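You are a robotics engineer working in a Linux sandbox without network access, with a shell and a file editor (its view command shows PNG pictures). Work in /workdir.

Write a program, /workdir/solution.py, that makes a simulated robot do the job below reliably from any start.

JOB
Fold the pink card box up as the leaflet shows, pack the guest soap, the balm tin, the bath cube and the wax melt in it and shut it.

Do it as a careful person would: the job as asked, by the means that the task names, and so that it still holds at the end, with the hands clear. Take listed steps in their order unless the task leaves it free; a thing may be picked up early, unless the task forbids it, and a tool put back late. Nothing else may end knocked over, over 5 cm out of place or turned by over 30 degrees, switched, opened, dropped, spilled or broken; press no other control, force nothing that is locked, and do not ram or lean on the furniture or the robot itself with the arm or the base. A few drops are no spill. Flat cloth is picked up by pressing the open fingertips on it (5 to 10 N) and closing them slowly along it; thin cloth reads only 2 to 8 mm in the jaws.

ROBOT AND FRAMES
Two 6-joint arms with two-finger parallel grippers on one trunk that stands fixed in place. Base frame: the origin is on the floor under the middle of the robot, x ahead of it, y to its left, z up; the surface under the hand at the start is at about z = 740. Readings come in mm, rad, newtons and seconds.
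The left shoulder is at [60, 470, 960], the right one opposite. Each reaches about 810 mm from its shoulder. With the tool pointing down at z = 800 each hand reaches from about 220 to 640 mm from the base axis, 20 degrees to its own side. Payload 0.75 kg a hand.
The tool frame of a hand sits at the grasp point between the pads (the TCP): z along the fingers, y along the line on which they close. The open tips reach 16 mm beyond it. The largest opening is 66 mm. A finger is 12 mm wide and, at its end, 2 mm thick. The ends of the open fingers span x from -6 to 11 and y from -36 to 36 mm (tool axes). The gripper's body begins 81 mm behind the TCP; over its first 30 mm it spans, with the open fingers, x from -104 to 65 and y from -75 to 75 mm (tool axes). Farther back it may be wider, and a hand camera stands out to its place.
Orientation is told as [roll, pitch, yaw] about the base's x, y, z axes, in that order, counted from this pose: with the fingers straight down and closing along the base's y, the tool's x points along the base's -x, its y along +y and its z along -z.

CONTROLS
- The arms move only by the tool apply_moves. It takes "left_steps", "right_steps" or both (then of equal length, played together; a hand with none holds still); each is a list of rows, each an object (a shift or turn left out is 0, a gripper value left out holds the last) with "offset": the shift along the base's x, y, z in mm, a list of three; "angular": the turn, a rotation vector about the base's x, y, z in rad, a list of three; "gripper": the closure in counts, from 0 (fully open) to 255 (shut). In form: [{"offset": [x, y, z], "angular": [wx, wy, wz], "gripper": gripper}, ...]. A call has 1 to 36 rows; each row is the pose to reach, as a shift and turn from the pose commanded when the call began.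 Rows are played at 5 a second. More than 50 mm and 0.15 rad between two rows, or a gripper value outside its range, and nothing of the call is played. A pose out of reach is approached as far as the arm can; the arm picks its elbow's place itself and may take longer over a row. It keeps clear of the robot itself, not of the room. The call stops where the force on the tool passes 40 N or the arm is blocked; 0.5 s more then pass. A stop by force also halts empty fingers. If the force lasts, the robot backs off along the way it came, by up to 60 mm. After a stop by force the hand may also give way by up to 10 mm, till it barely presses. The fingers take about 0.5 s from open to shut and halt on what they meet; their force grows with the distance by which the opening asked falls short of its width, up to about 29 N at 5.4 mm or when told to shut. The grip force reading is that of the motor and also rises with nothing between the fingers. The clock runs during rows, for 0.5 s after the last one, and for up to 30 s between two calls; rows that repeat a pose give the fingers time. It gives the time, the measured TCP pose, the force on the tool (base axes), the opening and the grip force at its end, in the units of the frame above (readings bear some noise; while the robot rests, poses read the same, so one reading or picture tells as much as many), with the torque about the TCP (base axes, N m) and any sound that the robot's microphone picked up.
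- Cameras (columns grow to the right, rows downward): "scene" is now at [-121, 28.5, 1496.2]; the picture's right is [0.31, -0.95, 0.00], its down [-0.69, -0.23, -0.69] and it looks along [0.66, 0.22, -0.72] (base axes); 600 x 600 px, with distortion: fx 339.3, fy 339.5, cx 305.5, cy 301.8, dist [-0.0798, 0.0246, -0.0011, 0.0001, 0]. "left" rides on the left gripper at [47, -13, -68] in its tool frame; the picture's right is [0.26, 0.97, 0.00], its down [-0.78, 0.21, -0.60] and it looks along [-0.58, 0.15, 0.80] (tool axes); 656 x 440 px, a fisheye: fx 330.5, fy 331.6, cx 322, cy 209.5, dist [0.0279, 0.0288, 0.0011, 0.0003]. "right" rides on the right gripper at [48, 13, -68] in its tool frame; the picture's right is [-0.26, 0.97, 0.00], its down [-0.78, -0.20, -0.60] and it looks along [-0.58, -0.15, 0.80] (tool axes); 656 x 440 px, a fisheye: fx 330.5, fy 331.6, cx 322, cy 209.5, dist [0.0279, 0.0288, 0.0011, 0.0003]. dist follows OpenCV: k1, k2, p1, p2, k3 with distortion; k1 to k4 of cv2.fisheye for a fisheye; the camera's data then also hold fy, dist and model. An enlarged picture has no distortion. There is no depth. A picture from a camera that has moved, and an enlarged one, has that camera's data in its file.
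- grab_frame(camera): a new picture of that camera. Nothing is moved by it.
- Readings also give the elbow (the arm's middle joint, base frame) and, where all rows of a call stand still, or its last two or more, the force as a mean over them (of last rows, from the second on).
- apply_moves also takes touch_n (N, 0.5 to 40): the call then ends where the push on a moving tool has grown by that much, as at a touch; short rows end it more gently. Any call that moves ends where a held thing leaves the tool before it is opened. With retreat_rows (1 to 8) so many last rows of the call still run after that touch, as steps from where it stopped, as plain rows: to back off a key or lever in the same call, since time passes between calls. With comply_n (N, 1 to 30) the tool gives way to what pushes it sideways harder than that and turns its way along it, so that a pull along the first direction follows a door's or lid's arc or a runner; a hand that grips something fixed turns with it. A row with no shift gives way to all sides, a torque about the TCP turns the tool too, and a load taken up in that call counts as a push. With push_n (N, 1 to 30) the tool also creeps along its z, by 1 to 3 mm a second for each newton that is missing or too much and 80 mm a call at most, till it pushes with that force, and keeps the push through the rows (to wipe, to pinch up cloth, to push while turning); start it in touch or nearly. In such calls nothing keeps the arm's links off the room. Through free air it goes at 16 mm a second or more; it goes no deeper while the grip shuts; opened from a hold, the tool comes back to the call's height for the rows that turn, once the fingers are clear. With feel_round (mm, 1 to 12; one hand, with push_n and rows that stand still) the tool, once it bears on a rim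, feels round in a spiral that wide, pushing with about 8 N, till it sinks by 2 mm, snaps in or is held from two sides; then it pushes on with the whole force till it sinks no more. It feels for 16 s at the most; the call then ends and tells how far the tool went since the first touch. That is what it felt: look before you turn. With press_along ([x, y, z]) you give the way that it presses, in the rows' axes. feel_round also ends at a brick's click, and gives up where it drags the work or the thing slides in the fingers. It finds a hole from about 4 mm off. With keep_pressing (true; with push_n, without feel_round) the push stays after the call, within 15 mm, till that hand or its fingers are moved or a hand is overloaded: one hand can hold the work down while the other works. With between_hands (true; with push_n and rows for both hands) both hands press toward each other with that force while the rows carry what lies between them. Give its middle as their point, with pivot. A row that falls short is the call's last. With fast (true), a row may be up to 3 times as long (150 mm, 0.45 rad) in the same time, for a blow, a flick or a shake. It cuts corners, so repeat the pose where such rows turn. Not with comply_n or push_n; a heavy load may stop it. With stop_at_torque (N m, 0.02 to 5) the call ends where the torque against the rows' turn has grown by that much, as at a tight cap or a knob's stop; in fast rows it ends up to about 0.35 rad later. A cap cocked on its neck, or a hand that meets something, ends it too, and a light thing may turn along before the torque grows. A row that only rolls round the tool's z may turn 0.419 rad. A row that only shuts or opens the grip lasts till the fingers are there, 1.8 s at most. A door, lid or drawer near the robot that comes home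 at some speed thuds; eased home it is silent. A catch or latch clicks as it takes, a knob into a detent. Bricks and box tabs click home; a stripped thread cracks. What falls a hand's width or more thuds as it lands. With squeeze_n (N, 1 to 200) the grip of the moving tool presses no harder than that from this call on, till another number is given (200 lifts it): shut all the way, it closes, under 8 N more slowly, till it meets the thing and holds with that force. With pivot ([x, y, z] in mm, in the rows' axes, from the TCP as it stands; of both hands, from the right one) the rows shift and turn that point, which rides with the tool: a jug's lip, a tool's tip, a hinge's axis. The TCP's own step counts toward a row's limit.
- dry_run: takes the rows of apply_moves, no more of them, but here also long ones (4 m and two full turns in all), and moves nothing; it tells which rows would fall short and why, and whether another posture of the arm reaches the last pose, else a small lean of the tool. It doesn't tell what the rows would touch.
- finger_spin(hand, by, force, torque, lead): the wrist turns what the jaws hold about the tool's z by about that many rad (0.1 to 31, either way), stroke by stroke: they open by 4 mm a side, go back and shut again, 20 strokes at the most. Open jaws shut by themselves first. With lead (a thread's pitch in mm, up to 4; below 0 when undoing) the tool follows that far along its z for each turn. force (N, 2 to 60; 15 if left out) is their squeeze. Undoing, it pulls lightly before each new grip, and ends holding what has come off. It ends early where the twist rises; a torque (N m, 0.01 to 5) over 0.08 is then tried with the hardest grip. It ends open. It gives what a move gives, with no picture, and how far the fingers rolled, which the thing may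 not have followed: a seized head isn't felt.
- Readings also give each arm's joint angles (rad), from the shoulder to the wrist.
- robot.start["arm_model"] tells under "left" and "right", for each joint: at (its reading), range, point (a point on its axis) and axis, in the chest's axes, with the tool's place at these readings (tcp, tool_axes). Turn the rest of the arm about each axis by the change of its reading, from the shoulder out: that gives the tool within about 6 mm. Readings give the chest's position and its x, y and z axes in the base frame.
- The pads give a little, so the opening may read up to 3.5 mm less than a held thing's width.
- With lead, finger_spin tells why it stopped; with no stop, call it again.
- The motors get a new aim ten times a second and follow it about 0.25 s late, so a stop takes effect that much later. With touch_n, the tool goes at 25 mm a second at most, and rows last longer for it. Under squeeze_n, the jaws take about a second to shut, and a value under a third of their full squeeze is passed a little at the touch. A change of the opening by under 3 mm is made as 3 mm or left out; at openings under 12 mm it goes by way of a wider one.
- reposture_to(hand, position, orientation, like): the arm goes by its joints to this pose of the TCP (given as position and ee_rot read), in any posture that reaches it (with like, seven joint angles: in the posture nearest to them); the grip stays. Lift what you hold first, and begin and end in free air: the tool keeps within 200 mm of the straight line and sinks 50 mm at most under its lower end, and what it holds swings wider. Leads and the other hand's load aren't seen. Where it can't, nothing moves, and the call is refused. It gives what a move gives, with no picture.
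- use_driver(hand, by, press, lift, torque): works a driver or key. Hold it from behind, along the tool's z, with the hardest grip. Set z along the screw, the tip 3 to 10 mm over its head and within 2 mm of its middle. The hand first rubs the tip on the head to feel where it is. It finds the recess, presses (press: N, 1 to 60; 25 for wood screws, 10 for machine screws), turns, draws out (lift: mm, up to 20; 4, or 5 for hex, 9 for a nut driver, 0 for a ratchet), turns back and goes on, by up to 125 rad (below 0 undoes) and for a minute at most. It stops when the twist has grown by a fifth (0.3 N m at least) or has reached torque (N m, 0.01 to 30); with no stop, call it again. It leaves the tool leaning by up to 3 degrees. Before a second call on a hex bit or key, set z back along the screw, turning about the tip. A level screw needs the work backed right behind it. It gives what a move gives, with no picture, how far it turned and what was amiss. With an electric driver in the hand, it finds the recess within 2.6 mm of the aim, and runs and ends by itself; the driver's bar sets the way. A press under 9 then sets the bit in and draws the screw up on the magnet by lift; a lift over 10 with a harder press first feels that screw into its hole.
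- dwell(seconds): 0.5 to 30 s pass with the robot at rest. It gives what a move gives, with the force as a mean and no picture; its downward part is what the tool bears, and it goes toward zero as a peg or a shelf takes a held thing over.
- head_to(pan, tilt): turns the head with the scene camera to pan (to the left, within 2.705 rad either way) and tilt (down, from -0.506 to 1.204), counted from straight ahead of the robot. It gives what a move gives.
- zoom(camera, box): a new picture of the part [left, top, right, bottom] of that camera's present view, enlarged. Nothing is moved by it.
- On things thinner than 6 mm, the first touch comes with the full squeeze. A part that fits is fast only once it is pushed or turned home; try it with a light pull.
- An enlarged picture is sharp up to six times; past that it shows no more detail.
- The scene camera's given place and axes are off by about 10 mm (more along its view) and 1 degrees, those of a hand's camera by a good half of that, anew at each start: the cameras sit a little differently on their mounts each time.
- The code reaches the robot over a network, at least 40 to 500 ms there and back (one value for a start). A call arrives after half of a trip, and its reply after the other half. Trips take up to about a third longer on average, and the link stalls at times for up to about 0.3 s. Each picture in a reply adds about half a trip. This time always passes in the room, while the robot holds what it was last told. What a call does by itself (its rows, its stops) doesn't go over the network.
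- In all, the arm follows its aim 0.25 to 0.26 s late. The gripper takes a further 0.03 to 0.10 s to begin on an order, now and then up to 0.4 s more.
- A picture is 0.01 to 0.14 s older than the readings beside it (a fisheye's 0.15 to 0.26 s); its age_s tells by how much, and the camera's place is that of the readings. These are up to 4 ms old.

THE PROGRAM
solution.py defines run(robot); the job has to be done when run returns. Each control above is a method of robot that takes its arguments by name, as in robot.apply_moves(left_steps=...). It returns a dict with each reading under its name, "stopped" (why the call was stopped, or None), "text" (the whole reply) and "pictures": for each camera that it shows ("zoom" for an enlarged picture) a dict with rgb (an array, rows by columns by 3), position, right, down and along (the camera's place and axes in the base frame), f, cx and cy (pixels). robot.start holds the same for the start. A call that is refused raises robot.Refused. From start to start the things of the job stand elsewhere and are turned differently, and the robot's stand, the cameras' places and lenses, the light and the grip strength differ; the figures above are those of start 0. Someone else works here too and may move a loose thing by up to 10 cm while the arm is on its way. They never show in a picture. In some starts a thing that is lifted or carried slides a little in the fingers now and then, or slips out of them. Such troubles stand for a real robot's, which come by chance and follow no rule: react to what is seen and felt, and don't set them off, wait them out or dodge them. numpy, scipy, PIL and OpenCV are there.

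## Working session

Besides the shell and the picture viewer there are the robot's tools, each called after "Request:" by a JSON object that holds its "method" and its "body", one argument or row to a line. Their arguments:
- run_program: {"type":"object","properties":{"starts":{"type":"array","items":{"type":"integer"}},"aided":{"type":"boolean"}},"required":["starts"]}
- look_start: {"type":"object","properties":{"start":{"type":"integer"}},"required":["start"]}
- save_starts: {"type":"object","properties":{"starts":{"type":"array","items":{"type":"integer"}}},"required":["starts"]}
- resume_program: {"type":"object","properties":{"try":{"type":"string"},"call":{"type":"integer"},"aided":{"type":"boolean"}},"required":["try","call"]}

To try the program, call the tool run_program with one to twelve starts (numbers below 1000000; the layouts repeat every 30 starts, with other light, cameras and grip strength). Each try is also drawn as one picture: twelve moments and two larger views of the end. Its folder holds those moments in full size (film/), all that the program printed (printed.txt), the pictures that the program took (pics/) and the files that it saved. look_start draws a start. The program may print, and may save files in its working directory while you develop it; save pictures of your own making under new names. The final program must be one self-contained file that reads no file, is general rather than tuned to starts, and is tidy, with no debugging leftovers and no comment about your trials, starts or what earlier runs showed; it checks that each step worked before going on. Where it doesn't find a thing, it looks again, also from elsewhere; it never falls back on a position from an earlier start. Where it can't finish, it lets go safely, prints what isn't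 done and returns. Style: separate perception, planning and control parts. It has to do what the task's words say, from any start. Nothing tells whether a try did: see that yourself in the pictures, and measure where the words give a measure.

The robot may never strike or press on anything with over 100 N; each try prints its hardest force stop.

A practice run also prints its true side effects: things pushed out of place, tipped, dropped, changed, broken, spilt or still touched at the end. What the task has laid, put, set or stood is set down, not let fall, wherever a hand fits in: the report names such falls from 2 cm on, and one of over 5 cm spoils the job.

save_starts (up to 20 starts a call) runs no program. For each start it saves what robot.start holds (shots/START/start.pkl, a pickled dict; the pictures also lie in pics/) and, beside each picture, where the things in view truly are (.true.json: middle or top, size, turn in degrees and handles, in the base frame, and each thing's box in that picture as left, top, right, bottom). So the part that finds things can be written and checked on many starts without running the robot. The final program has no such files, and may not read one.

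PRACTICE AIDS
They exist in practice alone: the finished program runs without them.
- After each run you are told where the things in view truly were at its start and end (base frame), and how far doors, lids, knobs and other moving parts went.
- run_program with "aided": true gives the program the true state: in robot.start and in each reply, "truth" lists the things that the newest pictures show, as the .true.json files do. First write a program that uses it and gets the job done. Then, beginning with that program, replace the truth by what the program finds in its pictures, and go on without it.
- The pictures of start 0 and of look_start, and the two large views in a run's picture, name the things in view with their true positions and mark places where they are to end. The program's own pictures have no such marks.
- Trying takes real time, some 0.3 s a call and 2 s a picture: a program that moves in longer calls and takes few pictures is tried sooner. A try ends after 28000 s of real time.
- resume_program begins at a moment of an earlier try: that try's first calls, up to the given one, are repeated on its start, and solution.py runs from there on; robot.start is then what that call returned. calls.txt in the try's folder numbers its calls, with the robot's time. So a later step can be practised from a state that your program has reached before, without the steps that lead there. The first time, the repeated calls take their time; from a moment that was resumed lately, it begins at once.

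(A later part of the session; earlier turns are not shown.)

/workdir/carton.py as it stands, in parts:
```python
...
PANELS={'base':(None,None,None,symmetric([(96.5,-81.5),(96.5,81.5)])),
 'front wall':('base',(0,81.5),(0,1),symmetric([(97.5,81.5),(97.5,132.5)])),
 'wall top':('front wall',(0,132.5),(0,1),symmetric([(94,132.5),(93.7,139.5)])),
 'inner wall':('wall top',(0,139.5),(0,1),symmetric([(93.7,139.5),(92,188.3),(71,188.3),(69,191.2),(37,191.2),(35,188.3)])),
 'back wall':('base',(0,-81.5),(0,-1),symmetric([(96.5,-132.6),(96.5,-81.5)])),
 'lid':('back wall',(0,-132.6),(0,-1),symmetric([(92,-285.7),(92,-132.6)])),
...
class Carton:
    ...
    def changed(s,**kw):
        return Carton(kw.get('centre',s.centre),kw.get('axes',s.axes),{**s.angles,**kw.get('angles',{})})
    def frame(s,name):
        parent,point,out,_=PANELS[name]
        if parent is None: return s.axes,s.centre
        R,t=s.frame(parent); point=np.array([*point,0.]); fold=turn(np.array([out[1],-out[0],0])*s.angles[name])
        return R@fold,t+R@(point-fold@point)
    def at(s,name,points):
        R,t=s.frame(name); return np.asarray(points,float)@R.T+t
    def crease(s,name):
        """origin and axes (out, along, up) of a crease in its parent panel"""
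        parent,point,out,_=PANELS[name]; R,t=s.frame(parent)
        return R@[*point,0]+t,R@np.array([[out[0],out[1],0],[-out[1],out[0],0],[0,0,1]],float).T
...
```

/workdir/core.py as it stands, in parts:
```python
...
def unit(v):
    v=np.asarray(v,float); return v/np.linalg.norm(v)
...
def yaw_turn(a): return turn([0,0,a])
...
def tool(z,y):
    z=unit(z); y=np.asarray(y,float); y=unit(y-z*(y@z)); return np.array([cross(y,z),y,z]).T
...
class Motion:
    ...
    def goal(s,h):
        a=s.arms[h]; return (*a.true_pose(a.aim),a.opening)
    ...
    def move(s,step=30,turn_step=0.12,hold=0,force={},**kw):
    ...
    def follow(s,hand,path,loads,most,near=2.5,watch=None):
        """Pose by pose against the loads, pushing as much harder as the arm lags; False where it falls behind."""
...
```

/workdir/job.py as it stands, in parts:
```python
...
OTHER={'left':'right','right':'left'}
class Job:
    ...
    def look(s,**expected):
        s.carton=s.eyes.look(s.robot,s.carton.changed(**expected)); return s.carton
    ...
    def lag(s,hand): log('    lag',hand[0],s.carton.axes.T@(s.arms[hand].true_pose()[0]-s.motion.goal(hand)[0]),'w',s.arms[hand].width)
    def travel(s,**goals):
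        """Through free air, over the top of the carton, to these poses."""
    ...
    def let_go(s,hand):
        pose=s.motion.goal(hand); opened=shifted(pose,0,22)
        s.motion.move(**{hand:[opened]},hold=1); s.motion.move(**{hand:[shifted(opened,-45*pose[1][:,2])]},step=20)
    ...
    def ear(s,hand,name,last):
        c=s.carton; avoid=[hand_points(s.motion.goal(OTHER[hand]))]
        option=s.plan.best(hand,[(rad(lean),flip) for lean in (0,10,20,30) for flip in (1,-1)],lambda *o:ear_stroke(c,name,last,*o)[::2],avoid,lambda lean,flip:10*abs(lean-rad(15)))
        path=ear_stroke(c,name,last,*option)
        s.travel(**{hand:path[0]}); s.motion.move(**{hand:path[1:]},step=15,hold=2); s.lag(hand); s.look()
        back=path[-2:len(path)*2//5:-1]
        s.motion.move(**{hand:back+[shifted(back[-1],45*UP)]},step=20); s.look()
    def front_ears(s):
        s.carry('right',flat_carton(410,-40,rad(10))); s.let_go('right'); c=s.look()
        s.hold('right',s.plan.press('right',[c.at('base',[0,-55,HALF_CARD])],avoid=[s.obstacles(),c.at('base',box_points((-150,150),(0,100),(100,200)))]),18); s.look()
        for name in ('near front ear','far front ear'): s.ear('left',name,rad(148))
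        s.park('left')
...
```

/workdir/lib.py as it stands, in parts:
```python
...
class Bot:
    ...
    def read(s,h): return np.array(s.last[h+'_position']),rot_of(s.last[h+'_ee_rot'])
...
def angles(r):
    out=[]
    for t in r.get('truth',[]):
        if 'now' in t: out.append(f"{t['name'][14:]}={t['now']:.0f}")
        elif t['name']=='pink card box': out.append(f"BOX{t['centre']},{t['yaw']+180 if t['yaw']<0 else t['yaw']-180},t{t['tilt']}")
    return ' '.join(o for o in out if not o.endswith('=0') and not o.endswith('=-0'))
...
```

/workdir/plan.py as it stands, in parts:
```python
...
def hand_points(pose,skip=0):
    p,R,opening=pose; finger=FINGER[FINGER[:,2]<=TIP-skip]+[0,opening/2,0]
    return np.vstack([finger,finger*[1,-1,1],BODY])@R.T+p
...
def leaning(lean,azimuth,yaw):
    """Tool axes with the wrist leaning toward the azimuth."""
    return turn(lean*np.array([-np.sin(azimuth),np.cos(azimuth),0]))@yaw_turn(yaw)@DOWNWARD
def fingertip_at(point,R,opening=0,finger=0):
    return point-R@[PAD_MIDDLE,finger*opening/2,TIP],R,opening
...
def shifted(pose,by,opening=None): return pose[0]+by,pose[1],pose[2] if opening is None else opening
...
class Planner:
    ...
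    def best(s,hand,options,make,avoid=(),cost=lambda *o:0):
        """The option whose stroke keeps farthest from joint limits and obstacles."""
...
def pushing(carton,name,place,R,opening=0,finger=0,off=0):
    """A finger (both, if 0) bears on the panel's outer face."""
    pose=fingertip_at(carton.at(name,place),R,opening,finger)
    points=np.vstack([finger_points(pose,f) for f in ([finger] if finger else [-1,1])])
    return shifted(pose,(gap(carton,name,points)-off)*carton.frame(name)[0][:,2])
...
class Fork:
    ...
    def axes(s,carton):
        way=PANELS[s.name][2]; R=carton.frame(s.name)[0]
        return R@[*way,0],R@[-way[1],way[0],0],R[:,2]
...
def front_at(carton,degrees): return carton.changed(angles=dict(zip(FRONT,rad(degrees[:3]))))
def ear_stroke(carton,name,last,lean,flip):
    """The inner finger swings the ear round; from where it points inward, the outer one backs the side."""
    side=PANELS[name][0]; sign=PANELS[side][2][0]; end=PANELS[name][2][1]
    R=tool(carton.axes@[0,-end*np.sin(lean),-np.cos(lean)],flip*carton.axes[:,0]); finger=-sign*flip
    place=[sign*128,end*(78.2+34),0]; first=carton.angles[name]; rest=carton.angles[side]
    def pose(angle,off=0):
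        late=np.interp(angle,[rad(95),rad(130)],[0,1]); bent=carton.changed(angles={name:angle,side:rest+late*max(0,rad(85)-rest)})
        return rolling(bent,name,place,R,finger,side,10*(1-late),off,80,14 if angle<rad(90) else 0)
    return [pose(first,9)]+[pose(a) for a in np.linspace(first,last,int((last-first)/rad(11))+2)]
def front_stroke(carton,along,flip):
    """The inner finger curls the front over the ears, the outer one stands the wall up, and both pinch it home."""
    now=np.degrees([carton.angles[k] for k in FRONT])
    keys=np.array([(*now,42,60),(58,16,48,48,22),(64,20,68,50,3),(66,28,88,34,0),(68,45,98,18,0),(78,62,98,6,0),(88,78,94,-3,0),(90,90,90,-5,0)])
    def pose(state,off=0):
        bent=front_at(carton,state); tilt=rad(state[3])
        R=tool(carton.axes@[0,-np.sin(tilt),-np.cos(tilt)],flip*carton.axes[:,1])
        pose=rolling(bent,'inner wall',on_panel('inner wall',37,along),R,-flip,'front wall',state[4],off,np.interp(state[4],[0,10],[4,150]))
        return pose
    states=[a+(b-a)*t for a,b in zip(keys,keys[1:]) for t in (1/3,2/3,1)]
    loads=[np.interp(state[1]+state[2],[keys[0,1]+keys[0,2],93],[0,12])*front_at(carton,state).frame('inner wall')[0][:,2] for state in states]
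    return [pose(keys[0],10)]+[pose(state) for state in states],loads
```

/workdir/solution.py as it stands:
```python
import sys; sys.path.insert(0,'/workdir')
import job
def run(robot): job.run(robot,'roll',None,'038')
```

```bash
cd /workdir && cat job.py sel.sh l.sh
```

```text
from dev import *
PARK={'left':(np.array([330,330,930.]),leaning(rad(15),np.pi/2,0)),'right':(np.array([330,-450,930.]),leaning(rad(15),-np.pi/2,0))}
OTHER={'left':'right','right':'left'}
class Job:
    def __init__(s,robot):
        s.robot=robot; s.motion=Motion(robot); s.arms=s.motion.arms; s.plan=Planner(s.arms); s.eyes=TruthEyes(robot)
        s.carton=from_truth(robot.start.get('truth',[]),flat_carton(493,-20,rad(9)))
    def look(s,**expected):
        s.carton=s.eyes.look(s.robot,s.carton.changed(**expected)); return s.carton
    def tip(s,hand,finger=0):
        p,R=s.arms[hand].true_pose(); return p+R@[PAD_MIDDLE,finger*s.arms[hand].width/2,TIP]
    def lag(s,hand): log('    lag',hand[0],s.carton.axes.T@(s.arms[hand].true_pose()[0]-s.motion.goal(hand)[0]),'w',s.arms[hand].width)
    def travel(s,**goals):
        """Through free air, over the top of the carton, to these poses."""
        top=max(panel_points(s.carton,PANELS,40)[:,2].max()+35,820)
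        def raised(pose): return shifted(pose,max(0,top-hand_points(pose)[:,2].min())*UP)
        low={h:[raised(s.motion.goal(h))] for h in goals if hand_points(s.motion.goal(h))[:,2].min()<top-5}
        if low: s.motion.move(**low)
        s.motion.go(**{h:raised(g) for h,g in goals.items()})
        low={h:[g] for h,g in goals.items() if hand_points(g)[:,2].min()<top}
        if low: s.motion.move(**low)
    def park(s,*hands): s.travel(**{h:(*PARK[h],s.arms[h].opening) for h in hands})
    def hold(s,hand,pose,force):
        s.travel(**{hand:shifted(pose,25*UP)})
        s.motion.move(**{hand:[pose]},step=12)
        s.motion.move(**{hand:[pose]},force={hand:-force*UP})
    def drag(s,goal):
        for _ in range(3):
            c=s.carton
            if np.linalg.norm(c.centre-goal.centre)<12 and abs(wrap(c.yaw()-goal.yaw()))<rad(3): return
            spots={'left':(60,160,HALF_CARD),'right':(0,-305,HALF_CARD)}
            poses={h:s.plan.press(h,[c.at('base',spot)],also=lambda pose:[carried(pose,c,goal)]) for h,spot in spots.items()}
            s.travel(**{h:shifted(p,25*UP) for h,p in poses.items()})
            s.motion.move(**{h:[p] for h,p in poses.items()},step=12)
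            s.motion.move(**{h:[p] for h,p in poses.items()},force={h:-4*UP for h in HANDS})
            ends={h:carried(p,c,goal) for h,p in poses.items()}
            s.motion.move(**{h:[p] for h,p in ends.items()},step=10,force={h:-4*UP+2.5*unit(ends[h][0]-poses[h][0]) for h in HANDS})
            for h in HANDS: s.lag(h)
            s.motion.move(**{h:[shifted(p,40*UP)] for h,p in ends.items()})
            s.carton=goal; s.park(*HANDS); s.look()
    def raise_lid(s):
        c=s.carton
        s.hold('left',s.plan.press('left',[c.at('base',[x,-60,HALF_CARD]) for x in (0,-30)]),20)
        for attempt in range(5):
            c=s.carton; inward=c.axes[:,1]; rest=c.angles['lid']
            if rest>rad(20): break
            height=c.at('flap',[0,-327.6,-HALF_CARD])[2]-TABLE; flat=height<4
            tilt,depth=(rad(5),0) if flat else (rad(30),min(12,height-1))
            R=tool(c.axes@[0,np.sin(tilt),-np.cos(tilt)],inward)
            def edge(t):
                bent=c.changed(angles={'back wall':rad(15)*np.tanh((t-rest)/rad(16)),'lid':t})
                return fingertip_at(bent.at('flap',[0,-327.6,-HALF_CARD])+depth*R[:,2],R,OPEN,-1)
            path=[edge(t) for t in rest+(rad(60)-rest)*np.linspace(0,1,11)**1.4]; out=-(9+depth)*inward
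            push,down=(12*inward,-4*UP) if flat else (2*inward,0*UP)
            s.travel(right=shifted(path[0],20*UP+out))
            s.motion.move(right=[shifted(path[0],out)],step=8,force={'right':down})
            s.motion.move(right=[path[0]],step=4,force={'right':push+down})
            s.motion.move(right=path[1:],step=45,force={'right':push},hold=2); s.look()
            s.motion.move(right=path[-2:4:-1],step=25,force={'right':push})
            s.motion.move(right=[shifted(path[5],-25*inward)]); s.look()
        s.park(*HANDS); s.look()
    def level(s,c=None):
        c=c or s.carton; return c.changed(centre=[*c.centre[:2],TABLE+HALF_CARD],axes=yaw_turn(c.yaw()))
    def seesaw(s,left=0):
        """The right hand presses the raised lid down, which lifts the rest."""
        c=s.carton; spot=[0,-255,HALF_CARD]; flat=c.changed(angles={'lid':left})
        pose=s.plan.press('right',[flat.at('lid',spot)]); first=touching(c.at('lid',spot),pose[1])
        s.travel(right=shifted(first,15*UP)); s.motion.move(right=[first,pose],step=8,hold=1); s.lag('right')
        return lambda t:between(pose,shifted(first,10*UP),t)+(0,)
    def take(s,hand,name,alongs,starts,last,lower,also=lambda f:[],depth=32,stations=()):
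        c=s.carton; level=s.level(); other=OTHER[hand]
        stations=[level]+[st.changed(angles=c.angles) for st in stations]
        def make(i,*o):
            f=Fork(name,*o,depth); return f.arc(stations[i],last,rad(80),20)+f.arc(level,rad(80),f.start,40)+f.approach(c,level)+also(f)
        options=[(i,al,rad(st),rad(lean),flip) for i in range(len(stations)) for al in alongs for st in starts for lean in range(-35,36,7) for flip in (1,-1)]
        i,*option=s.plan.best(hand,options,make,[hand_points(s.motion.goal(other))],lambda i,al,st,lean,flip:3*(i>0)+8*abs(lean)+20*st)
        f=Fork(name,*option,depth); f.last=last; f.station=stations[i]
        path=f.approach(c,level); end=f.pose(level,f.start)
        s.travel(**{hand:path[0]}); s.motion.move(**{hand:path[1:3]},step=12); s.lag(hand); s.look()
        T=np.linspace(0,1,9)[1:]
        s.motion.move(**{hand:[between(path[2],end,t)+(OPEN*(1-t),) for t in T],other:[lower(t) for t in T]},hold=1); s.lag(hand); s.look()
        for _ in range(3):
            if s.arms[hand].width<5: break
            s.motion.move(**{hand:[shifted(end,0,s.arms[hand].width+3),end]},hold=1); s.lag(hand); s.look()
        return f
    def fold(s,hand,f):
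        level=s.level(); rest=0.6*(f.last-rad(20 if len(f.creases)==1 else 42))
        s.motion.move(**{hand:f.arc(level,f.start,rad(80))+f.arc(f.station,rad(80),f.last)},step=15,hold=1); s.lag(hand); s.carton=f.station; s.look()
        s.motion.move(**{hand:f.arc(f.station,f.last,rest)},step=20); s.look(angles=f.bent(level,rest).angles); f.rest=rest
    def let_go(s,hand):
        pose=s.motion.goal(hand); opened=shifted(pose,0,22)
        s.motion.move(**{hand:[opened]},hold=1); s.motion.move(**{hand:[shifted(opened,-45*pose[1][:,2])]},step=20)
    def far_side(s):
        lower=s.seesaw(); s.look(); level=s.level()
        s.fork=s.take('left','far side',(60,),(45,52,58),rad(138),lower,also=lambda f:[f.pose(level.tilted(rad(22)),rad(70))])
        s.park('right'); s.fold('left',s.fork)
    def near_side(s):
        level=s.level(); f=s.fork; lifted=lambda t:f.pose(level.tilted(rad(22)*t),f.rest)
        s.motion.move(left=[lifted(t) for t in (.33,.66,1)],step=20,hold=1); s.look()
        g=s.take('right','near side',(25,45),(45,52,58),rad(138),lambda t:lifted(1-t),stations=[flat_carton(370,-60,rad(20)),flat_carton(380,-50,rad(10))])
        s.let_go('left'); s.park('left'); s.fold('right',g); s.fork=g
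    def carry(s,hand,goal):
        pose=s.motion.goal(hand); c=s.level(); T=np.linspace(0,1,5)[1:]
        stops=[c.changed(centre=c.centre+t*(goal.centre-c.centre),axes=yaw_turn(c.yaw()+t*wrap(goal.yaw()-c.yaw()))) for t in T]
        s.motion.move(**{hand:[carried(pose,c,stop) for stop in stops]},step=20,hold=1); s.carton=stops[-1]
    def obstacles(s,*but): return panel_points(s.carton,[k for k in PANELS if k not in but and k!='base'],10)
    def ear(s,hand,name,last):
        c=s.carton; avoid=[hand_points(s.motion.goal(OTHER[hand]))]
        option=s.plan.best(hand,[(rad(lean),flip) for lean in (0,10,20,30) for flip in (1,-1)],lambda *o:ear_stroke(c,name,last,*o)[::2],avoid,lambda lean,flip:10*abs(lean-rad(15)))
        path=ear_stroke(c,name,last,*option)
        s.travel(**{hand:path[0]}); s.motion.move(**{hand:path[1:]},step=15,hold=2); s.lag(hand); s.look()
        back=path[-2:len(path)*2//5:-1]
        s.motion.move(**{hand:back+[shifted(back[-1],45*UP)]},step=20); s.look()
    def front_ears(s):
        s.carry('right',flat_carton(410,-40,rad(10))); s.let_go('right'); c=s.look()
        s.hold('right',s.plan.press('right',[c.at('base',[0,-55,HALF_CARD])],avoid=[s.obstacles(),c.at('base',box_points((-150,150),(0,100),(100,200)))]),18); s.look()
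        for name in ('near front ear','far front ear'): s.ear('left',name,rad(148))
        s.park('left')
    def front_bend(s):
        lower=s.seesaw(); s.look(); level=s.level(); keys=[(16,18,18),(10,14,82),(62,8,28),(32,4,38)]
        f=s.take('left','inner wall',(0,),(52,),rad(100),lower,also=lambda f:[f.pose(front_at(level,k)) for k in keys[1:3]]); c=s.level()
        s.hold('right',s.plan.press('right',[c.at('base',[0,-45,HALF_CARD])],avoid=[s.obstacles(),c.at('base',box_points((-100,100),(-10,100),(110,300)))]),25); c=s.level(s.look())
        for i in range(3):
            s.motion.move(left=[f.pose(front_at(c,k)) for k in through(keys[i:i+2],12)],step=15,hold=1); s.lag('left'); s.look()
        s.let_go('left'); s.look()
    def front_roll(s):
        c=s.carton
        option=s.plan.best('left',[(along,flip) for along in (0,) for flip in (1,-1)],lambda *o:front_stroke(c,*o)[0][::2],[hand_points(s.motion.goal('right'))])
        path,loads=front_stroke(c,*option); s.travel(left=path[0])
        def watch(F): log('    F',c.axes.T@F); s.lag('left'); s.look()
        if not s.motion.follow('left',path[1:],loads,25,watch=watch): return
        s.motion.move(left=[shifted(path[-1],0,0)],hold=2); s.lag('left'); s.look()
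        s.motion.move(left=[shifted(path[-1],0,30)],hold=2); s.look()
    def stages(s):
        return [('drag',lambda:(s.park(*HANDS),s.look(),s.drag(flat_carton(390,-30,rad(30))))),('lid',s.raise_lid),('far',s.far_side),('near',s.near_side),('ears',s.front_ears),('bend',s.front_bend),('roll',s.front_roll)]
def run(robot,first=None,last=None,src=None):
    robot=Counted(robot)
    if src:
        job=pickle.load(open(src if src[0]=='/' else glob.glob(f'/workdir/runs/{src}*/ck_{first}.pkl')[0],'rb')); robot.n=job.n; job.robot=job.motion.robot=robot
    else:
        job=Job(robot)
        for h,x in pickle.load(open('/workdir/tmp/cal_0.pkl','rb')).items(): job.arms[h].calib=x
    on=first is None
    for name,f in job.stages()+[('end',None)]:
        on=on or name==first
        if not on: continue
        job.n=robot.n; job.robot=job.motion.robot=job.motion.reply=None; pickle.dump(job,open(f'ck_{name}.pkl','wb')); job.robot=job.motion.robot=robot
        log('==',name,'at call',robot.n)
        if name==last or f is None: break
        f()
# sel.sh [SRC FIRST [LAST]] : write solution.py, dry-run it
cd /workdir
python3 - "$@" <<'P'
import sys
a=[x if x!='-' else None for x in sys.argv[1:]]+[None]*3
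open('solution.py','w').write(f"import sys; sys.path.insert(0,'/workdir')\nimport job\ndef run(robot): job.run(robot,{a[1]!r},{a[2]!r},{a[0]!r})\n")
P
python3 fake.py "$@"
d=$(ls -d /workdir/runs/* | sort -t/ -k4 -n | tail -1); echo $d
cat $d/log.txt | tr '\n' '~' | sed 's/~    lag/ lag/g; s/\(w [0-9.]*\)~    \([0-9]\)/\1 \2/g' | tr '~' '\n' | sed 's/ tilt(-*0,-*0)//; s/  */ /g; s/\[ /[/g; s/ \]/]/g'
```

```bash
cd /workdir && sh l.sh; ls runs/041_start0 runs/041_start0/pics | head -60; cat mont.py fake.py
```

```text
/workdir/runs/041_start0
== roll at call 145
 plan left [0, 1] margin 30
 F [0. -1.7 0.1] lag l [0.4 1.1 -1.] w 65.6 150 (412,-43,0) th11.8 fw=36 wt=12 iw=38 lid=18 flap=1 fs=68 ffe=77 ns=65 nfe=70
 F [-0.2 -4.1 -0.7] lag l [-0.2 -0.6 1.8] w 65.6 152 (412,-43,0) th11.8 fw=47 wt=14 iw=44
 F [0.5 -6.2 -4.2] lag l [-0.1 0.4 -1.4] w 59.6 154 (412,-43,0) th11.8 fw=58 wt=16 iw=48 ns=64 nfe=73
 F [0.1 -6.2 -5.] lag l [0.1 -0.3 -1.8] w 56.4 156 (412,-43,0) th11.8 fw=60 wt=19 iw=55 nfe=74
 F [-1.1 -3.5 -4.8] lag l [0.3 1.5 -1.9] w 52.8 158 (412,-43,0) th11.8 fw=62 wt=21 iw=61 ns=64 nfe=77
 F [-1.2 -4. -7.] lag l [0.2 0.8 -0.9] w 48.0 160 (412,-43,0) th11.8 fw=65 wt=22 iw=65 ffe=80 ns=66 nfe=83
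 F [-1.2 -3.2 -8.7] lag l [0.3 -2.2 3.] w 46.0 162 (412,-43,0) th11.8 fw=71 ffe=89 nfe=91
 F [-1.2 -2. -9.5] lag l [0.3 -2.4 3.] w 46.0 164 (412,-43,0) th11.8 
 F [-1.5 -0.1 -9.8] lag l [0.4 -2.6 2.9] w 46.0 166 (412,-43,0) th11.8 
 F [-2. 2.4 -9.8] lag l [0.3 -2.4 2.7] w 46.4 168 (412,-43,0) th11.8 
 F [-2.4 6.6 -10.3] lag l [0.4 -2.5 6.9] w 44.4 170 (412,-43,0) th11.8 fw=74 ffe=94 nfe=97
 F [-0.9 3.9 -15.2] lag l [0.4 -2.9 6.6] w 44.8 172 (412,-43,0) th11.8 ffe=95 nfe=98
 F [0.2 2.6 -19.] lag l [0.3 -3.3 5.9] w 44.8 174 (412,-43,0) th11.8 ffe=96 nfe=99
 F [0.8 3. -21.6] lag l [0.2 -3.5 5.5] w 45.2 176 (412,-43,0) th11.8 ffe=97 nfe=100
 F [1.2 6.2 -23.7] lag l [0.3 -4.4 10.1] w 42.4 178 (412,-43,0) th11.9 fw=77 iw=69 fs=70 ffe=102 ns=68 nfe=104
 F [2.6 3.4 -24.6] lag l [0.3 -4.9 9.7] w 42.4 180 (412,-43,0) th11.8 ffe=103 nfe=106
 F [3.4 2.1 -24.7] lag l [0.4 -6.5 8.7] w 42.4 182 (412,-43,0) th11.8 fw=79 fs=71 ffe=105 ns=69 nfe=108
 F [3.2 5.1 -24.3] lag l [0.5 -6.5 8.5] w 42.4 184 (412,-43,0) th11.8 
== end at call 184
runs/041_start0:
calls.txt
ck_end.pkl
ck_roll.pkl
film
film.png
log.txt
pics
printed.txt
solution.py

runs/041_start0/pics:
180_zoom.json
180_zoom.png
185_zoom.json
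185_zoom.png
187_zoom.json
187_zoom.png
189_zoom.json
189_zoom.png
191_zoom.json
191_zoom.png
193_zoom.json
193_zoom.png
196_zoom.json
196_zoom.png
198_zoom.json
198_zoom.png
200_zoom.json
200_zoom.png
202_zoom.json
202_zoom.png
204_zoom.json
204_zoom.png
206_zoom.json
206_zoom.png
208_zoom.json
208_zoom.png
210_zoom.json
210_zoom.png
212_zoom.json
212_zoom.png
214_zoom.json
214_zoom.png
216_zoom.json
216_zoom.png
219_zoom.json
219_zoom.png
221_zoom.json
221_zoom.png
import sys,glob,os
from PIL import Image, ImageDraw
# mont.py RUN [cols] [size] [from] [to] [filter]
run=sys.argv[1]
d=sorted(glob.glob(f'/workdir/runs/{run}*'))[-1] if run!='last' else sorted(glob.glob('/workdir/runs/*'),key=lambda p:(int(os.path.basename(p).split('_')[0]),p))[-1]
cols=int(sys.argv[2]) if len(sys.argv)>2 else 4; S=int(sys.argv[3]) if len(sys.argv)>3 else 400
fs=[f for f in sorted(glob.glob(d+'/pics/*.png'),key=lambda f:int(os.path.basename(f).split('_')[0])) if not os.path.basename(f).startswith('000')]
if len(sys.argv)>6: fs=[f for f in fs if any(k in os.path.basename(f) for k in sys.argv[6].split(','))]
if len(sys.argv)>5: fs=fs[int(sys.argv[4]):int(sys.argv[5]) or None]
W=Image.new('RGB',(cols*S,((len(fs)+cols-1)//cols)*S))
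for i,f in enumerate(fs):
    im=Image.open(f).convert('RGB'); im.thumbnail((S,S),Image.LANCZOS) if max(im.size)>S else None
    ImageDraw.Draw(im).text((3,3),os.path.basename(f)[:-4],fill=(255,255,0))
    W.paste(im,((i%cols)*S,(i//cols)*S))
W.save('/workdir/tmp/a.png'); print(d,len(fs))
# offline dry run of solution.py with a perfectly tracking arm (checks reach and typos)
import sys,pickle,os,runpy,copy; sys.path.insert(0,'/workdir')
from core import *
from scipy.spatial.transform import Rotation as Rot
class Fake:
    class Refused(Exception): pass
    def __init__(s,n,box=None):
        s.start=pickle.load(open(f'/workdir/shots/{n}/start.pkl','rb')); s.r=dict(s.start); s.r['text']=''; s.r['stopped']=None
        s.a={h:Arm(h,s.start) for h in HANDS}; s.cmd={h:s.a[h].sent for h in HANDS}; s.box=box
    def apply_moves(s,**k):
        for h in HANDS:
            if h+'_steps' not in k: continue
            p0,R0=s.cmd[h]; a=s.a[h]
            for row in k[h+'_steps']:
                p,R=p0+row['offset'],turn(row['angular'])@R0; a.q=a.chain.inverse(p,R)[0]
            s.cmd[h]=(p,R); a.q=a.q+SAG*a.chain.gravity(a.q); q=np.zeros(7); q[JOINTS]=a.q; p,R=a.chain.forward(a.q)[:2]
            s.r[h+'_joint angles']=q; s.r[h+'_position']=p; s.r[h+'_ee_rot']=Rot.from_matrix(R@DOWNWARD.T).as_euler('xyz')
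        return dict(s.r)
    def zoom(s,**k):
        r=dict(s.r); r['pictures']=dict(r['pictures'],zoom=r['pictures']['scene'])
        if s.box: r['truth']=[{'name':'pink card box','centre':[s.box[0],s.box[1],741],'yaw':s.box[2]-180,'tilt':0}]
        return r
    grab_frame=zoom
    def dwell(s,**k): return dict(s.r)
if __name__=='__main__':
    os.chdir('/workdir/tmp'); import job
    a=[x if x!='-' else None for x in sys.argv[1:]]+[None]*3; f=Fake(0); o=job.pickle.load
    if a[0]:
        src=job.glob.glob(f'/workdir/runs/{a[0]}*/ck_{a[1]}.pkl')[0]; j=o(open(src,'rb')); f.cmd={h:j.arms[h].sent for h in HANDS}
        for h in HANDS: f.apply_moves(**{h+'_steps':[{'offset':np.zeros(3),'angular':np.zeros(3)}]})
    try: job.run(f,a[1],a[2],a[0])
    finally: os.system("grep -E '!!|plan|==' log.txt; echo fake done")
```

View /workdir/runs/041_start0/pics/221_zoom.png

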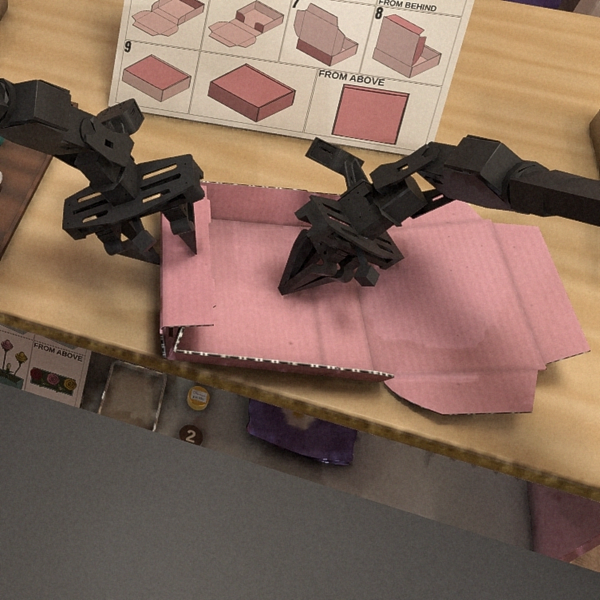

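```bash
cd /workdir && ls runs/041_start0/film start0/pics pics | head -60
```

```text
pics:

runs/041_start0/film:
00_281s.png
01_281s.png
02_297s.png
03_297s.png
04_297s.png
05_297s.png
06_313s.png
07_313s.png
08_313s.png
09_313s.png
10_314s.png
11_314s.png

start0/pics:
000_left.json
000_left.png
000_right.json
000_right.png
000_scene.json
000_scene.png
```

```bash
cd /workdir
python3 - <<'P'
s=open('plan.py').read()
s+='''def side_stroke(carton,name,last,lean,roll):
    """The shut fingertips press a raised side over onto the base."""
    yaw=carton.yaw(); R=leaning(lean,yaw+np.pi/2,yaw+roll); first=carton.angles[name]
    place=[PANELS[name][2][0]*(96.5+40),25,0]; angles=np.linspace(first,last,int((last-first)/rad(12))+2)
    bent=[carton.changed(angles={name:a}) for a in angles]
    loads=[np.interp(a,[first,rad(135),rad(160)],[0,9,14])*b.frame(name)[0][:,2] for a,b in zip(angles,bent)]
    return [pushing(carton,name,place,R,off=10)]+[pushing(b,name,place,R) for b in bent],loads
'''
open('plan.py','w').write(s)
s=open('job.py').read()
s=s.replace('''        for name in ('near front ear','far front ear'): s.ear('left',name,rad(148))
''','''        for name in ('near side','far side'): s.press_over(name,rad(158))
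    def press_over(s,name,last):
        c=s.carton; avoid=[hand_points(s.motion.goal('right'))]
        option=s.plan.best('left',[(rad(lean),rad(roll)) for lean in (0,10,20,30) for roll in (0,90,180,270)],lambda *o:side_stroke(c,name,last,*o)[0][::2],avoid,lambda lean,roll:10*abs(lean-rad(10)))
        path,loads=side_stroke(c,name,last,*option); s.travel(left=path[0])
        def watch(F): log('    F',c.axes.T@F); s.lag('left'); s.look()
        s.motion.follow('left',path[1:],loads,25,watch=watch)
        back=path[-2:1:-1]; s.motion.move(left=back+[shifted(back[-1],45*UP)],step=20); s.look()
    def front_ears2(s):
        for name in ('near front ear','far front ear'): s.ear('left',name,rad(148))
''').replace("('ears',s.front_ears),","('ears',s.front_ears),('ears2',s.front_ears2),")
open('job.py','w').write(s)
P
sh sel.sh 036 ears bend
```

```text
== ears at call 91
  plan right [0.0, 0.35, -1.57, 0.0] margin 25
  plan left [0.17, 0.0] margin 30
  plan left [0.52, 1.57] margin 14
  !! room left 0.1 [ 36.6  64.3  41.8  26.2  54.3 121.1]
== ears2 at call 185
  plan left [0.0, 1.0] margin 17
  plan left [0.35, 1.0] margin 30
== bend at call 202
fake done
```

Request:
{"method": "resume_program", "body": {
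  "try": "036_start0",
  "call": 91,
  "aided": true
}}

```text
start 0: the program ran to its end; ended at 339 s after 126 calls; force stops 0; side effects: treat box is still touched; picture: runs/042_start0/film.png
truly, at the start (base frame, mm): pink card box middle [493.0, -20.0, 741.0], turned -171.0 degrees; guest soap middle [393.0, 302.0, 757.0], turned -89.0 degrees; pink card box inside top [493.0, -22.0, 743.0], turned -171.0 degrees; balm tin middle [460.0, 276.0, 755.0], turned -93.0 degrees; bath cube middle [528.0, 303.0, 758.0], turned -100.0 degrees; wax melt middle [594.0, 279.0, 755.0], turned -87.0 degrees; pink card box right side middle [372.0, -40.0, 741.0], turned to 0.0 degrees (shut 90.0, open 0.0); pink card box right front ear middle [355.0, 67.0, 741.0], turned to -0.0 degrees (shut 90.0, open 0.0); pink card box right back ear middle [390.0, -145.0, 741.0], turned to 0.0 degrees (shut 90.0, open 0.0); pink card box front wall middle [476.0, 86.0, 741.0], turned to -0.0 degrees (shut 90.0, open 0.0); pink card box back wall middle [510.0, -126.0, 741.0], turned to -0.0 degrees (shut 90.0, open 0.0); pink card box wall top middle [471.0, 114.0, 741.0], turned to -0.0 degrees (shut 90.0, open 0.0); treat tray middle [492.0, 281.0, 745.0], turned -93.0 degrees; pink card box inner wall middle [467.0, 142.0, 741.0], turned to -0.0 degrees (shut 90.0, open 0.0); pink card box right lid wing middle [417.0, -248.0, 741.0], turned to 0.0 degrees (shut 90.0, open 0.0); pink card box lid middle [527.0, -227.0, 741.0], turned to 0.0 degrees (shut 90.0, open 0.0)
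truly, at the end (base frame, mm): pink card box middle [413.0, -39.0, 741.0], turned -170.0 degrees; guest soap middle [393.0, 302.0, 757.0], turned -89.0 degrees; pink card box inside top [413.0, -41.0, 743.0], turned -170.0 degrees; balm tin middle [460.0, 276.0, 755.0], turned -93.0 degrees; bath cube middle [528.0, 303.0, 758.0], turned -100.0 degrees; wax melt middle [594.0, 279.0, 755.0], turned -87.0 degrees; pink card box back wall middle [431.0, -145.0, 741.0], turned to 0.1 degrees (shut 90.0, open 0.0); pink card box right side middle [319.0, -56.0, 767.0], turned to 93.9 degrees (shut 90.0, open 0.0); pink card box right back ear middle [318.0, -157.0, 768.0], turned to -40.1 degrees (shut 90.0, open 0.0); pink card box left side middle [508.0, -23.0, 767.0], turned to 89.9 degrees (shut 90.0, open 0.0); pink card box left back ear middle [540.0, -121.0, 767.0], turned to -32.6 degrees (shut 90.0, open 0.0); pink card box lid middle [447.0, -240.0, 770.0], turned to 21.5 degrees (shut 90.0, open 0.0); pink card box front wall middle [394.0, 66.0, 741.0], turned to -0.0 degrees (shut 90.0, open 0.0); pink card box right lid wing middle [338.0, -262.0, 771.0], turned to 0.1 degrees (shut 90.0, open 0.0); pink card box left lid wing middle [558.0, -224.0, 771.0], turned to 0.0 degrees (shut 90.0, open 0.0); pink card box right front ear middle [297.0, 49.0, 767.0], turned to -8.4 degrees (shut 90.0, open 0.0)
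truly, parts that move: pink card box right side turns from 90 (shut) to 0 (open) degrees: 0 at the start, 0 to 160.3 on the way, 93.9 at the end; pink card box right front ear turns from 90 (shut) to 0 (open) degrees: -0 at the start, -76.1 to -0 on the way, -8.4 at the end; pink card box right back ear turns from 90 (shut) to 0 (open) degrees: 0 at the start, -76 to 0 on the way, -40.1 at the end; pink card box front wall turns from 90 (shut) to 0 (open) degrees: -0 at the start, -4.2 to 0.1 on the way, -0 at the end; pink card box back wall turns from 90 (shut) to 0 (open) degrees: -0 at the start, -0.5 to 1.2 on the way, 0.1 at the end; pink card box wall top turns from 90 (shut) to 0 (open) degrees: -0 at the start, -0 to 2.2 on the way, 0.5 at the end; pink card box inner wall turns from 90 (shut) to 0 (open) degrees: -0 at the start, -0 to 1.4 on the way, 1.4 at the end; pink card box right lid wing turns from 90 (shut) to 0 (open) degrees: 0 at the start, 0 to 0.1 on the way, 0.1 at the end
```

```bash
cd /workdir && sh l.sh
```

```text
/workdir/runs/042_start0
== ears at call 91
 95 (409,-38,0) th10.7 lid=22 flap=1 fs=68 ns=69
 plan right [0.0, 0.35, -1.57, 0.0] margin 25
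 102 (410,-38,0) th10.7 
 plan left [0.17, 3.14] margin 30
 F [0. 0. 0.] lag l [0.4 2. -1.1] w 0.0 106 (410,-38,0) th10.7 ns=70
 F [1.6 -1.8 -0.3] lag l [0.9 -0.9 0.4] w 0.0 108 (410,-38,0) th10.7 ns=82
 F [2.6 -0.7 -0.1] lag l [-0.4 -1.3 -0.8] w 0.0 110 (410,-38,0) th10.7 ns=91
 F [3.7 1.5 0.6] lag l [-1.6 -0.2 -0.6] w 0.0 112 (410,-38,0) th10.7 ns=102
 F [5.3 1.9 -0.4] lag l [-1.5 0.5 -0.6] w 0.0 114 (410,-38,0) th10.7 ns=116
 F [6.6 1.3 -2.4] lag l [1.5 1.6 -2.2] w 0.0 116 (410,-38,0) th10.8 ns=131
 F [5.8 1.2 -1.4] lag l [2.8 0.5 -0.9] w 0.0 118 (410,-38,0) th10.7 
 F [4.3 1.9 -0.4] lag l [2.9 0.5 -0.7] w 0.0 120 (410,-38,0) th10.8 
 F [2.9 2.5 0.5] lag l [1.7 -0.2 -0.5] w 0.0 122 (410,-38,0) th10.7 ns=129
 F [2.1 3.5 -0.8] lag l [-4.9 0.7 -0.1] w 0.0 124 (410,-38,0) th10.7 ns=134
 F [4.5 1.3 -2.4] lag l [-4. -0.9 -0.5] w 0.0 126 (410,-38,0) th10.7 ns=135
 F [6.1 1.6 -2.2] lag l [-3.2 -0.9 -0.5] w 0.0 128 (410,-38,0) th10.7 ns=136 nfe=-2 nbe=-2
 F [7.2 2.2 -1.9] lag l [-2.9 -1. -0.8] w 0.0 130 (410,-38,0) th10.7 nfe=-3 nbe=-3
 F [7.9 3.1 -4.2] lag l [-6.4 -1. 2.9] w 0.0 132 (410,-38,0) th10.7 ns=141 nfe=-12 nbe=-12
 F [11.4 0.4 -7.5] lag l [-4.3 -1.1 0.7] w 0.0 134 (410,-38,0) th10.6 ns=144 nfe=-20 nbe=-20
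 F [13.2 0. -8.3] lag l [-3.8 -1.1 -0.] w 0.0 136 (410,-38,0) th10.7 ns=146 nfe=-25 nbe=-25
 F [14.7 0.3 -8.4] lag l [-3.3 -1.3 -1.] w 0.0 138 (410,-38,0) th10.7 ns=147 nfe=-28 nbe=-28
 F [14.5 1.6 -10.4] lag l [-6. -1.5 3.9] w 0.0 140 (411,-38,0) th10.7 ns=152 nfe=-45 nbe=-45
 F [17.9 -1.3 -14.2] lag l [-2.8 -1.6 -2.5] w 0.0 142 (411,-38,0) th10.7 ns=160 nfe=-75 nbe=-75
 F [18. 1.7 -11.4] lag l [-2.6 -1.7 -2.6] w 0.0 144 (411,-38,0) th10.6 nbe=-76
 F [18.1 4.9 -8.5] lag l [-2.4 -1.7 -2.6] w 0.0 146 (411,-38,0) th10.4 
 148 (411,-38,0) th10.5 ns=94 nfe=-40 nbe=-40
 plan left [0.52, 1.57] margin 16
 F [0. 0. 0.] lag l [0.6 1.3 -5.3] w 0.0 154 (411,-38,0) th10.5 fs=71
 F [-2.3 2.8 3.3] lag l [-0.7 0.1 -2.5] w 0.0 156 (411,-38,0) th10.5 fs=71
 F [-2.9 4.1 4.6] lag l [-1.9 0.7 -1.9] w 0.0 158 (411,-38,0) th10.5 fs=72
 F [-1.6 2.8 4.4] lag l [-1.9 -0.2 0.8] w 0.0 160 (411,-38,0) th10.5 fs=69
 F [-1.2 0.8 3.2] lag l [1.7 -0.8 0.3] w 0.0 162 (411,-38,0) th10.5 fs=74
 F [-4.6 3.3 4.2] lag l [1. -0.6 -1.1] w 0.0 164 (411,-38,0) th10.6 fs=90
 F [-7.8 5.9 5.1] lag l [-2. 0. -2.9] w 0.0 166 (411,-38,0) th10.6 fs=104
 F [-7.5 6.6 6.2] lag l [-2.6 0.2 -2.3] w 0.0 168 (411,-38,0) th10.6 
 F [-6.3 6.1 6.5] lag l [-1.9 -0.3 -0.8] w 0.0 170 (411,-38,0) th10.6 fs=103
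 F [-6.5 5.8 4.9] lag l [0.4 0.4 -0.7] w 0.0 172 (411,-38,0) th10.6 fs=112
 F [-7.4 5.9 3.3] lag l [2.1 1.1 0.1] w 0.0 174 (411,-38,0) th10.6 fs=120
 F [-8.2 5.5 1.1] lag l [1.8 2.7 -1.3] w 0.0 176 (411,-38,0) th10.6 fs=133
 F [-8.2 3.2 0.5] lag l [1.6 2.7 -1.5] w 0.0 178 (411,-38,0) th10.6 
 F [-8.1 1. 0.1] lag l [0.6 2.3 -1.1] w 0.0 180 (411,-38,0) th10.5 fs=134
 F [-7.4 -1.6 -0.9] lag l [-0.1 1.6 -0.7] w 0.0 182 (411,-38,0) th10.5 
 F [-6.3 -3.8 -4.8] lag l [5.6 0.6 2.8] w 0.0 184 (411,-38,0) th10.6 fs=136 ffe=-3 fbe=-3
 F [-8.7 -3.4 -5.] lag l [5.2 0.7 2.3] w 0.0 186 (411,-38,0) th10.6 fs=137 ffe=-5 fbe=-5
 F [-10.9 -3. -4.9] lag l [4.2 0.9 1.5] w 0.0 188 (411,-38,0) th10.6 fs=139 ffe=-8 fbe=-8
 F [-12.5 -3. -5.] lag l [3.3 1.5 1.4] w 0.0 190 (411,-38,0) th10.6 fs=140 ffe=-11 fbe=-11
 F [-12. -4.6 -9.2] lag l [7.2 1.5 5.4] w 0.0 192 (411,-38,0) th10.6 fs=144 ffe=-19 fbe=-19
 F [-13.5 -7.3 -11.9] lag l [5.8 1.5 3.7] w 0.0 194 (411,-38,0) th10.7 fs=147 ffe=-28 fbe=-28
 F [-14.8 -9.3 -13.7] lag l [4.9 1.6 2.5] w 0.0 196 (411,-38,0) th10.7 fs=149 ffe=-35 fbe=-35
 F [-16. -11. -15.1] lag l [2.9 1.6 -1.2] w 0.0 198 (411,-38,0) th10.7 fs=158 ffe=-65 fbe=-65
 200 (411,-38,0) th10.7 fs=90 ffe=-33 fbe=-33
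== ears2 at call 200
 plan left [0.0, 1.0] margin 28 lag l [-0.5 -0.7 1.1] w 26.4 206 (412,-38,0) th10.3 iw=1 ns=134 nfe=-12
 208 (412,-38,0) th10.3 ns=94 nfe=-8
 plan left [0.35, 1.0] margin 30 lag l [25. 19.8 0.7] w 22.8 213 (417,-42,1) th7.3 tilt(-0,1) fw=-4 wt=2 bw=1 fs=107 ffe=18
 215 (413,-39,0) th9.8 fw=-0 wt=0 bw=0 fs=90 ffe=4
== bend at call 217
```

```bash
cd /workdir
python3 - <<'P'
s=open('plan.py').read()
a=s.index('def ear_stroke'); b=s.index('def front_stroke')
s=s[:a]+'''def pinching(carton,name,place,pointing,flip,opening=0):
    """The jaws lie on both faces of a panel and point as nearly as they can in the given way."""
    normal=carton.frame(name)[0][:,2]
    return fingertip_at(carton.at(name,place),tool(pointing-normal*(pointing@normal),flip*normal),opening)
def ear_stroke(carton,name,last,pointing,flip):
    """The jaws take an ear from above and swing it round."""
    side=PANELS[name][0]; first=carton.angles[name]; place=[PANELS[side][2][0]*120,PANELS[name][2][1]*(78.2+38),0]
    angles=np.linspace(first,last,int((last-first)/rad(12))+2)
    return [pinching(carton.changed(angles={name:a,side:min(carton.angles[side],rad(86))}),name,place,pointing,flip) for a in angles]
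'''+s[b:]
open('plan.py','w').write(s)
s=open('job.py').read()
a=s.index('    def ear(s'); b=s.index('    def front_ears(s')
s=s[:a]+'''    def ear(s,hand,name,last):
        c=s.carton; avoid=[hand_points(s.motion.goal(OTHER[hand]))]
        away=unit((c.crease(name)[0]-s.arms[hand].chain.shoulder)*[1,1,0])
        make=lambda lean,off,flip:ear_stroke(c,name,last,np.tan(lean)*yaw_turn(off)@away-UP,flip)
        option=s.plan.best(hand,[(rad(lean),rad(off),flip) for lean in (0,10,20,30) for off in (-40,0,40) for flip in (1,-1)],lambda *o:make(*o)[::2],avoid,lambda lean,off,flip:15*lean+abs(off))
        path=make(*option)
        s.travel(**{hand:shifted(path[0],0,36)}); s.motion.move(**{hand:[path[0]]},hold=3); s.lag(hand); s.look()
        for part in (path[1:6],path[6:11],path[11:]):
            s.motion.move(**{hand:part},step=15,hold=1); s.lag(hand); s.look()
        back=path[-2:-6:-1]
        s.motion.move(**{hand:back},step=20); s.let_go(hand); s.look()
'''+s[b:]
open('job.py','w').write(s)
P
sh sel.sh 042 ears2 bend
```

```text
== ears2 at call 200
  plan left [0.17, -0.7, 1.0] margin 22
  plan left [0.35, -0.7, -1.0] margin -25
  !! room left 0.1 [44.8 64.3 36.1  4.9 82.6 57.9]
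  !! room left 0.04 [44.3 67.5 29.9  6.7 86.5 63. ]
  !! room left -0.01 [43.6 70.5 24.   8.7 89.7 68.3]
fake doneTraceback (most recent call last):
  File "/workdir/fake.py", line 31, in <module>
    try: job.run(f,a[1],a[2],a[0])
         ~~~~~~~^^^^^^^^^^^^^^^^^^
  File "/workdir/job.py", line 163, in run
    f()
    ~^^
  File "/workdir/job.py", line 130, in front_ears2
    for name in ('near front ear','far front ear'): s.ear('left',name,rad(148))
                                                    ~~~~~^^^^^^^^^^^^^^^^^^^^^^
  File "/workdir/job.py", line 115, in ear
    s.motion.move(**{hand:part},step=15,hold=1); s.lag(hand); s.look()
    ~~~~~~~~~~~~~^^^^^^^^^^^^^^^^^^^^^^^^^^^^^^
  File "/workdir/core.py", line 128, in move
    track[h]+=[(s.joints(h,between(prev[h],W[h],j/k)),prev[h][2]+(W[h][2]-prev[h][2])*j/k) for j in range(1,k+1)]; prev[h]=W[h]
                ~~~~~~~~^^^^^^^^^^^^^^^^^^^^^^^^^^^^^
  File "/workdir/core.py", line 110, in joints
    if room<0: raise Unreachable(h)
               ^^^^^^^^^^^^^^^^^^^^
core.Unreachable: left
```

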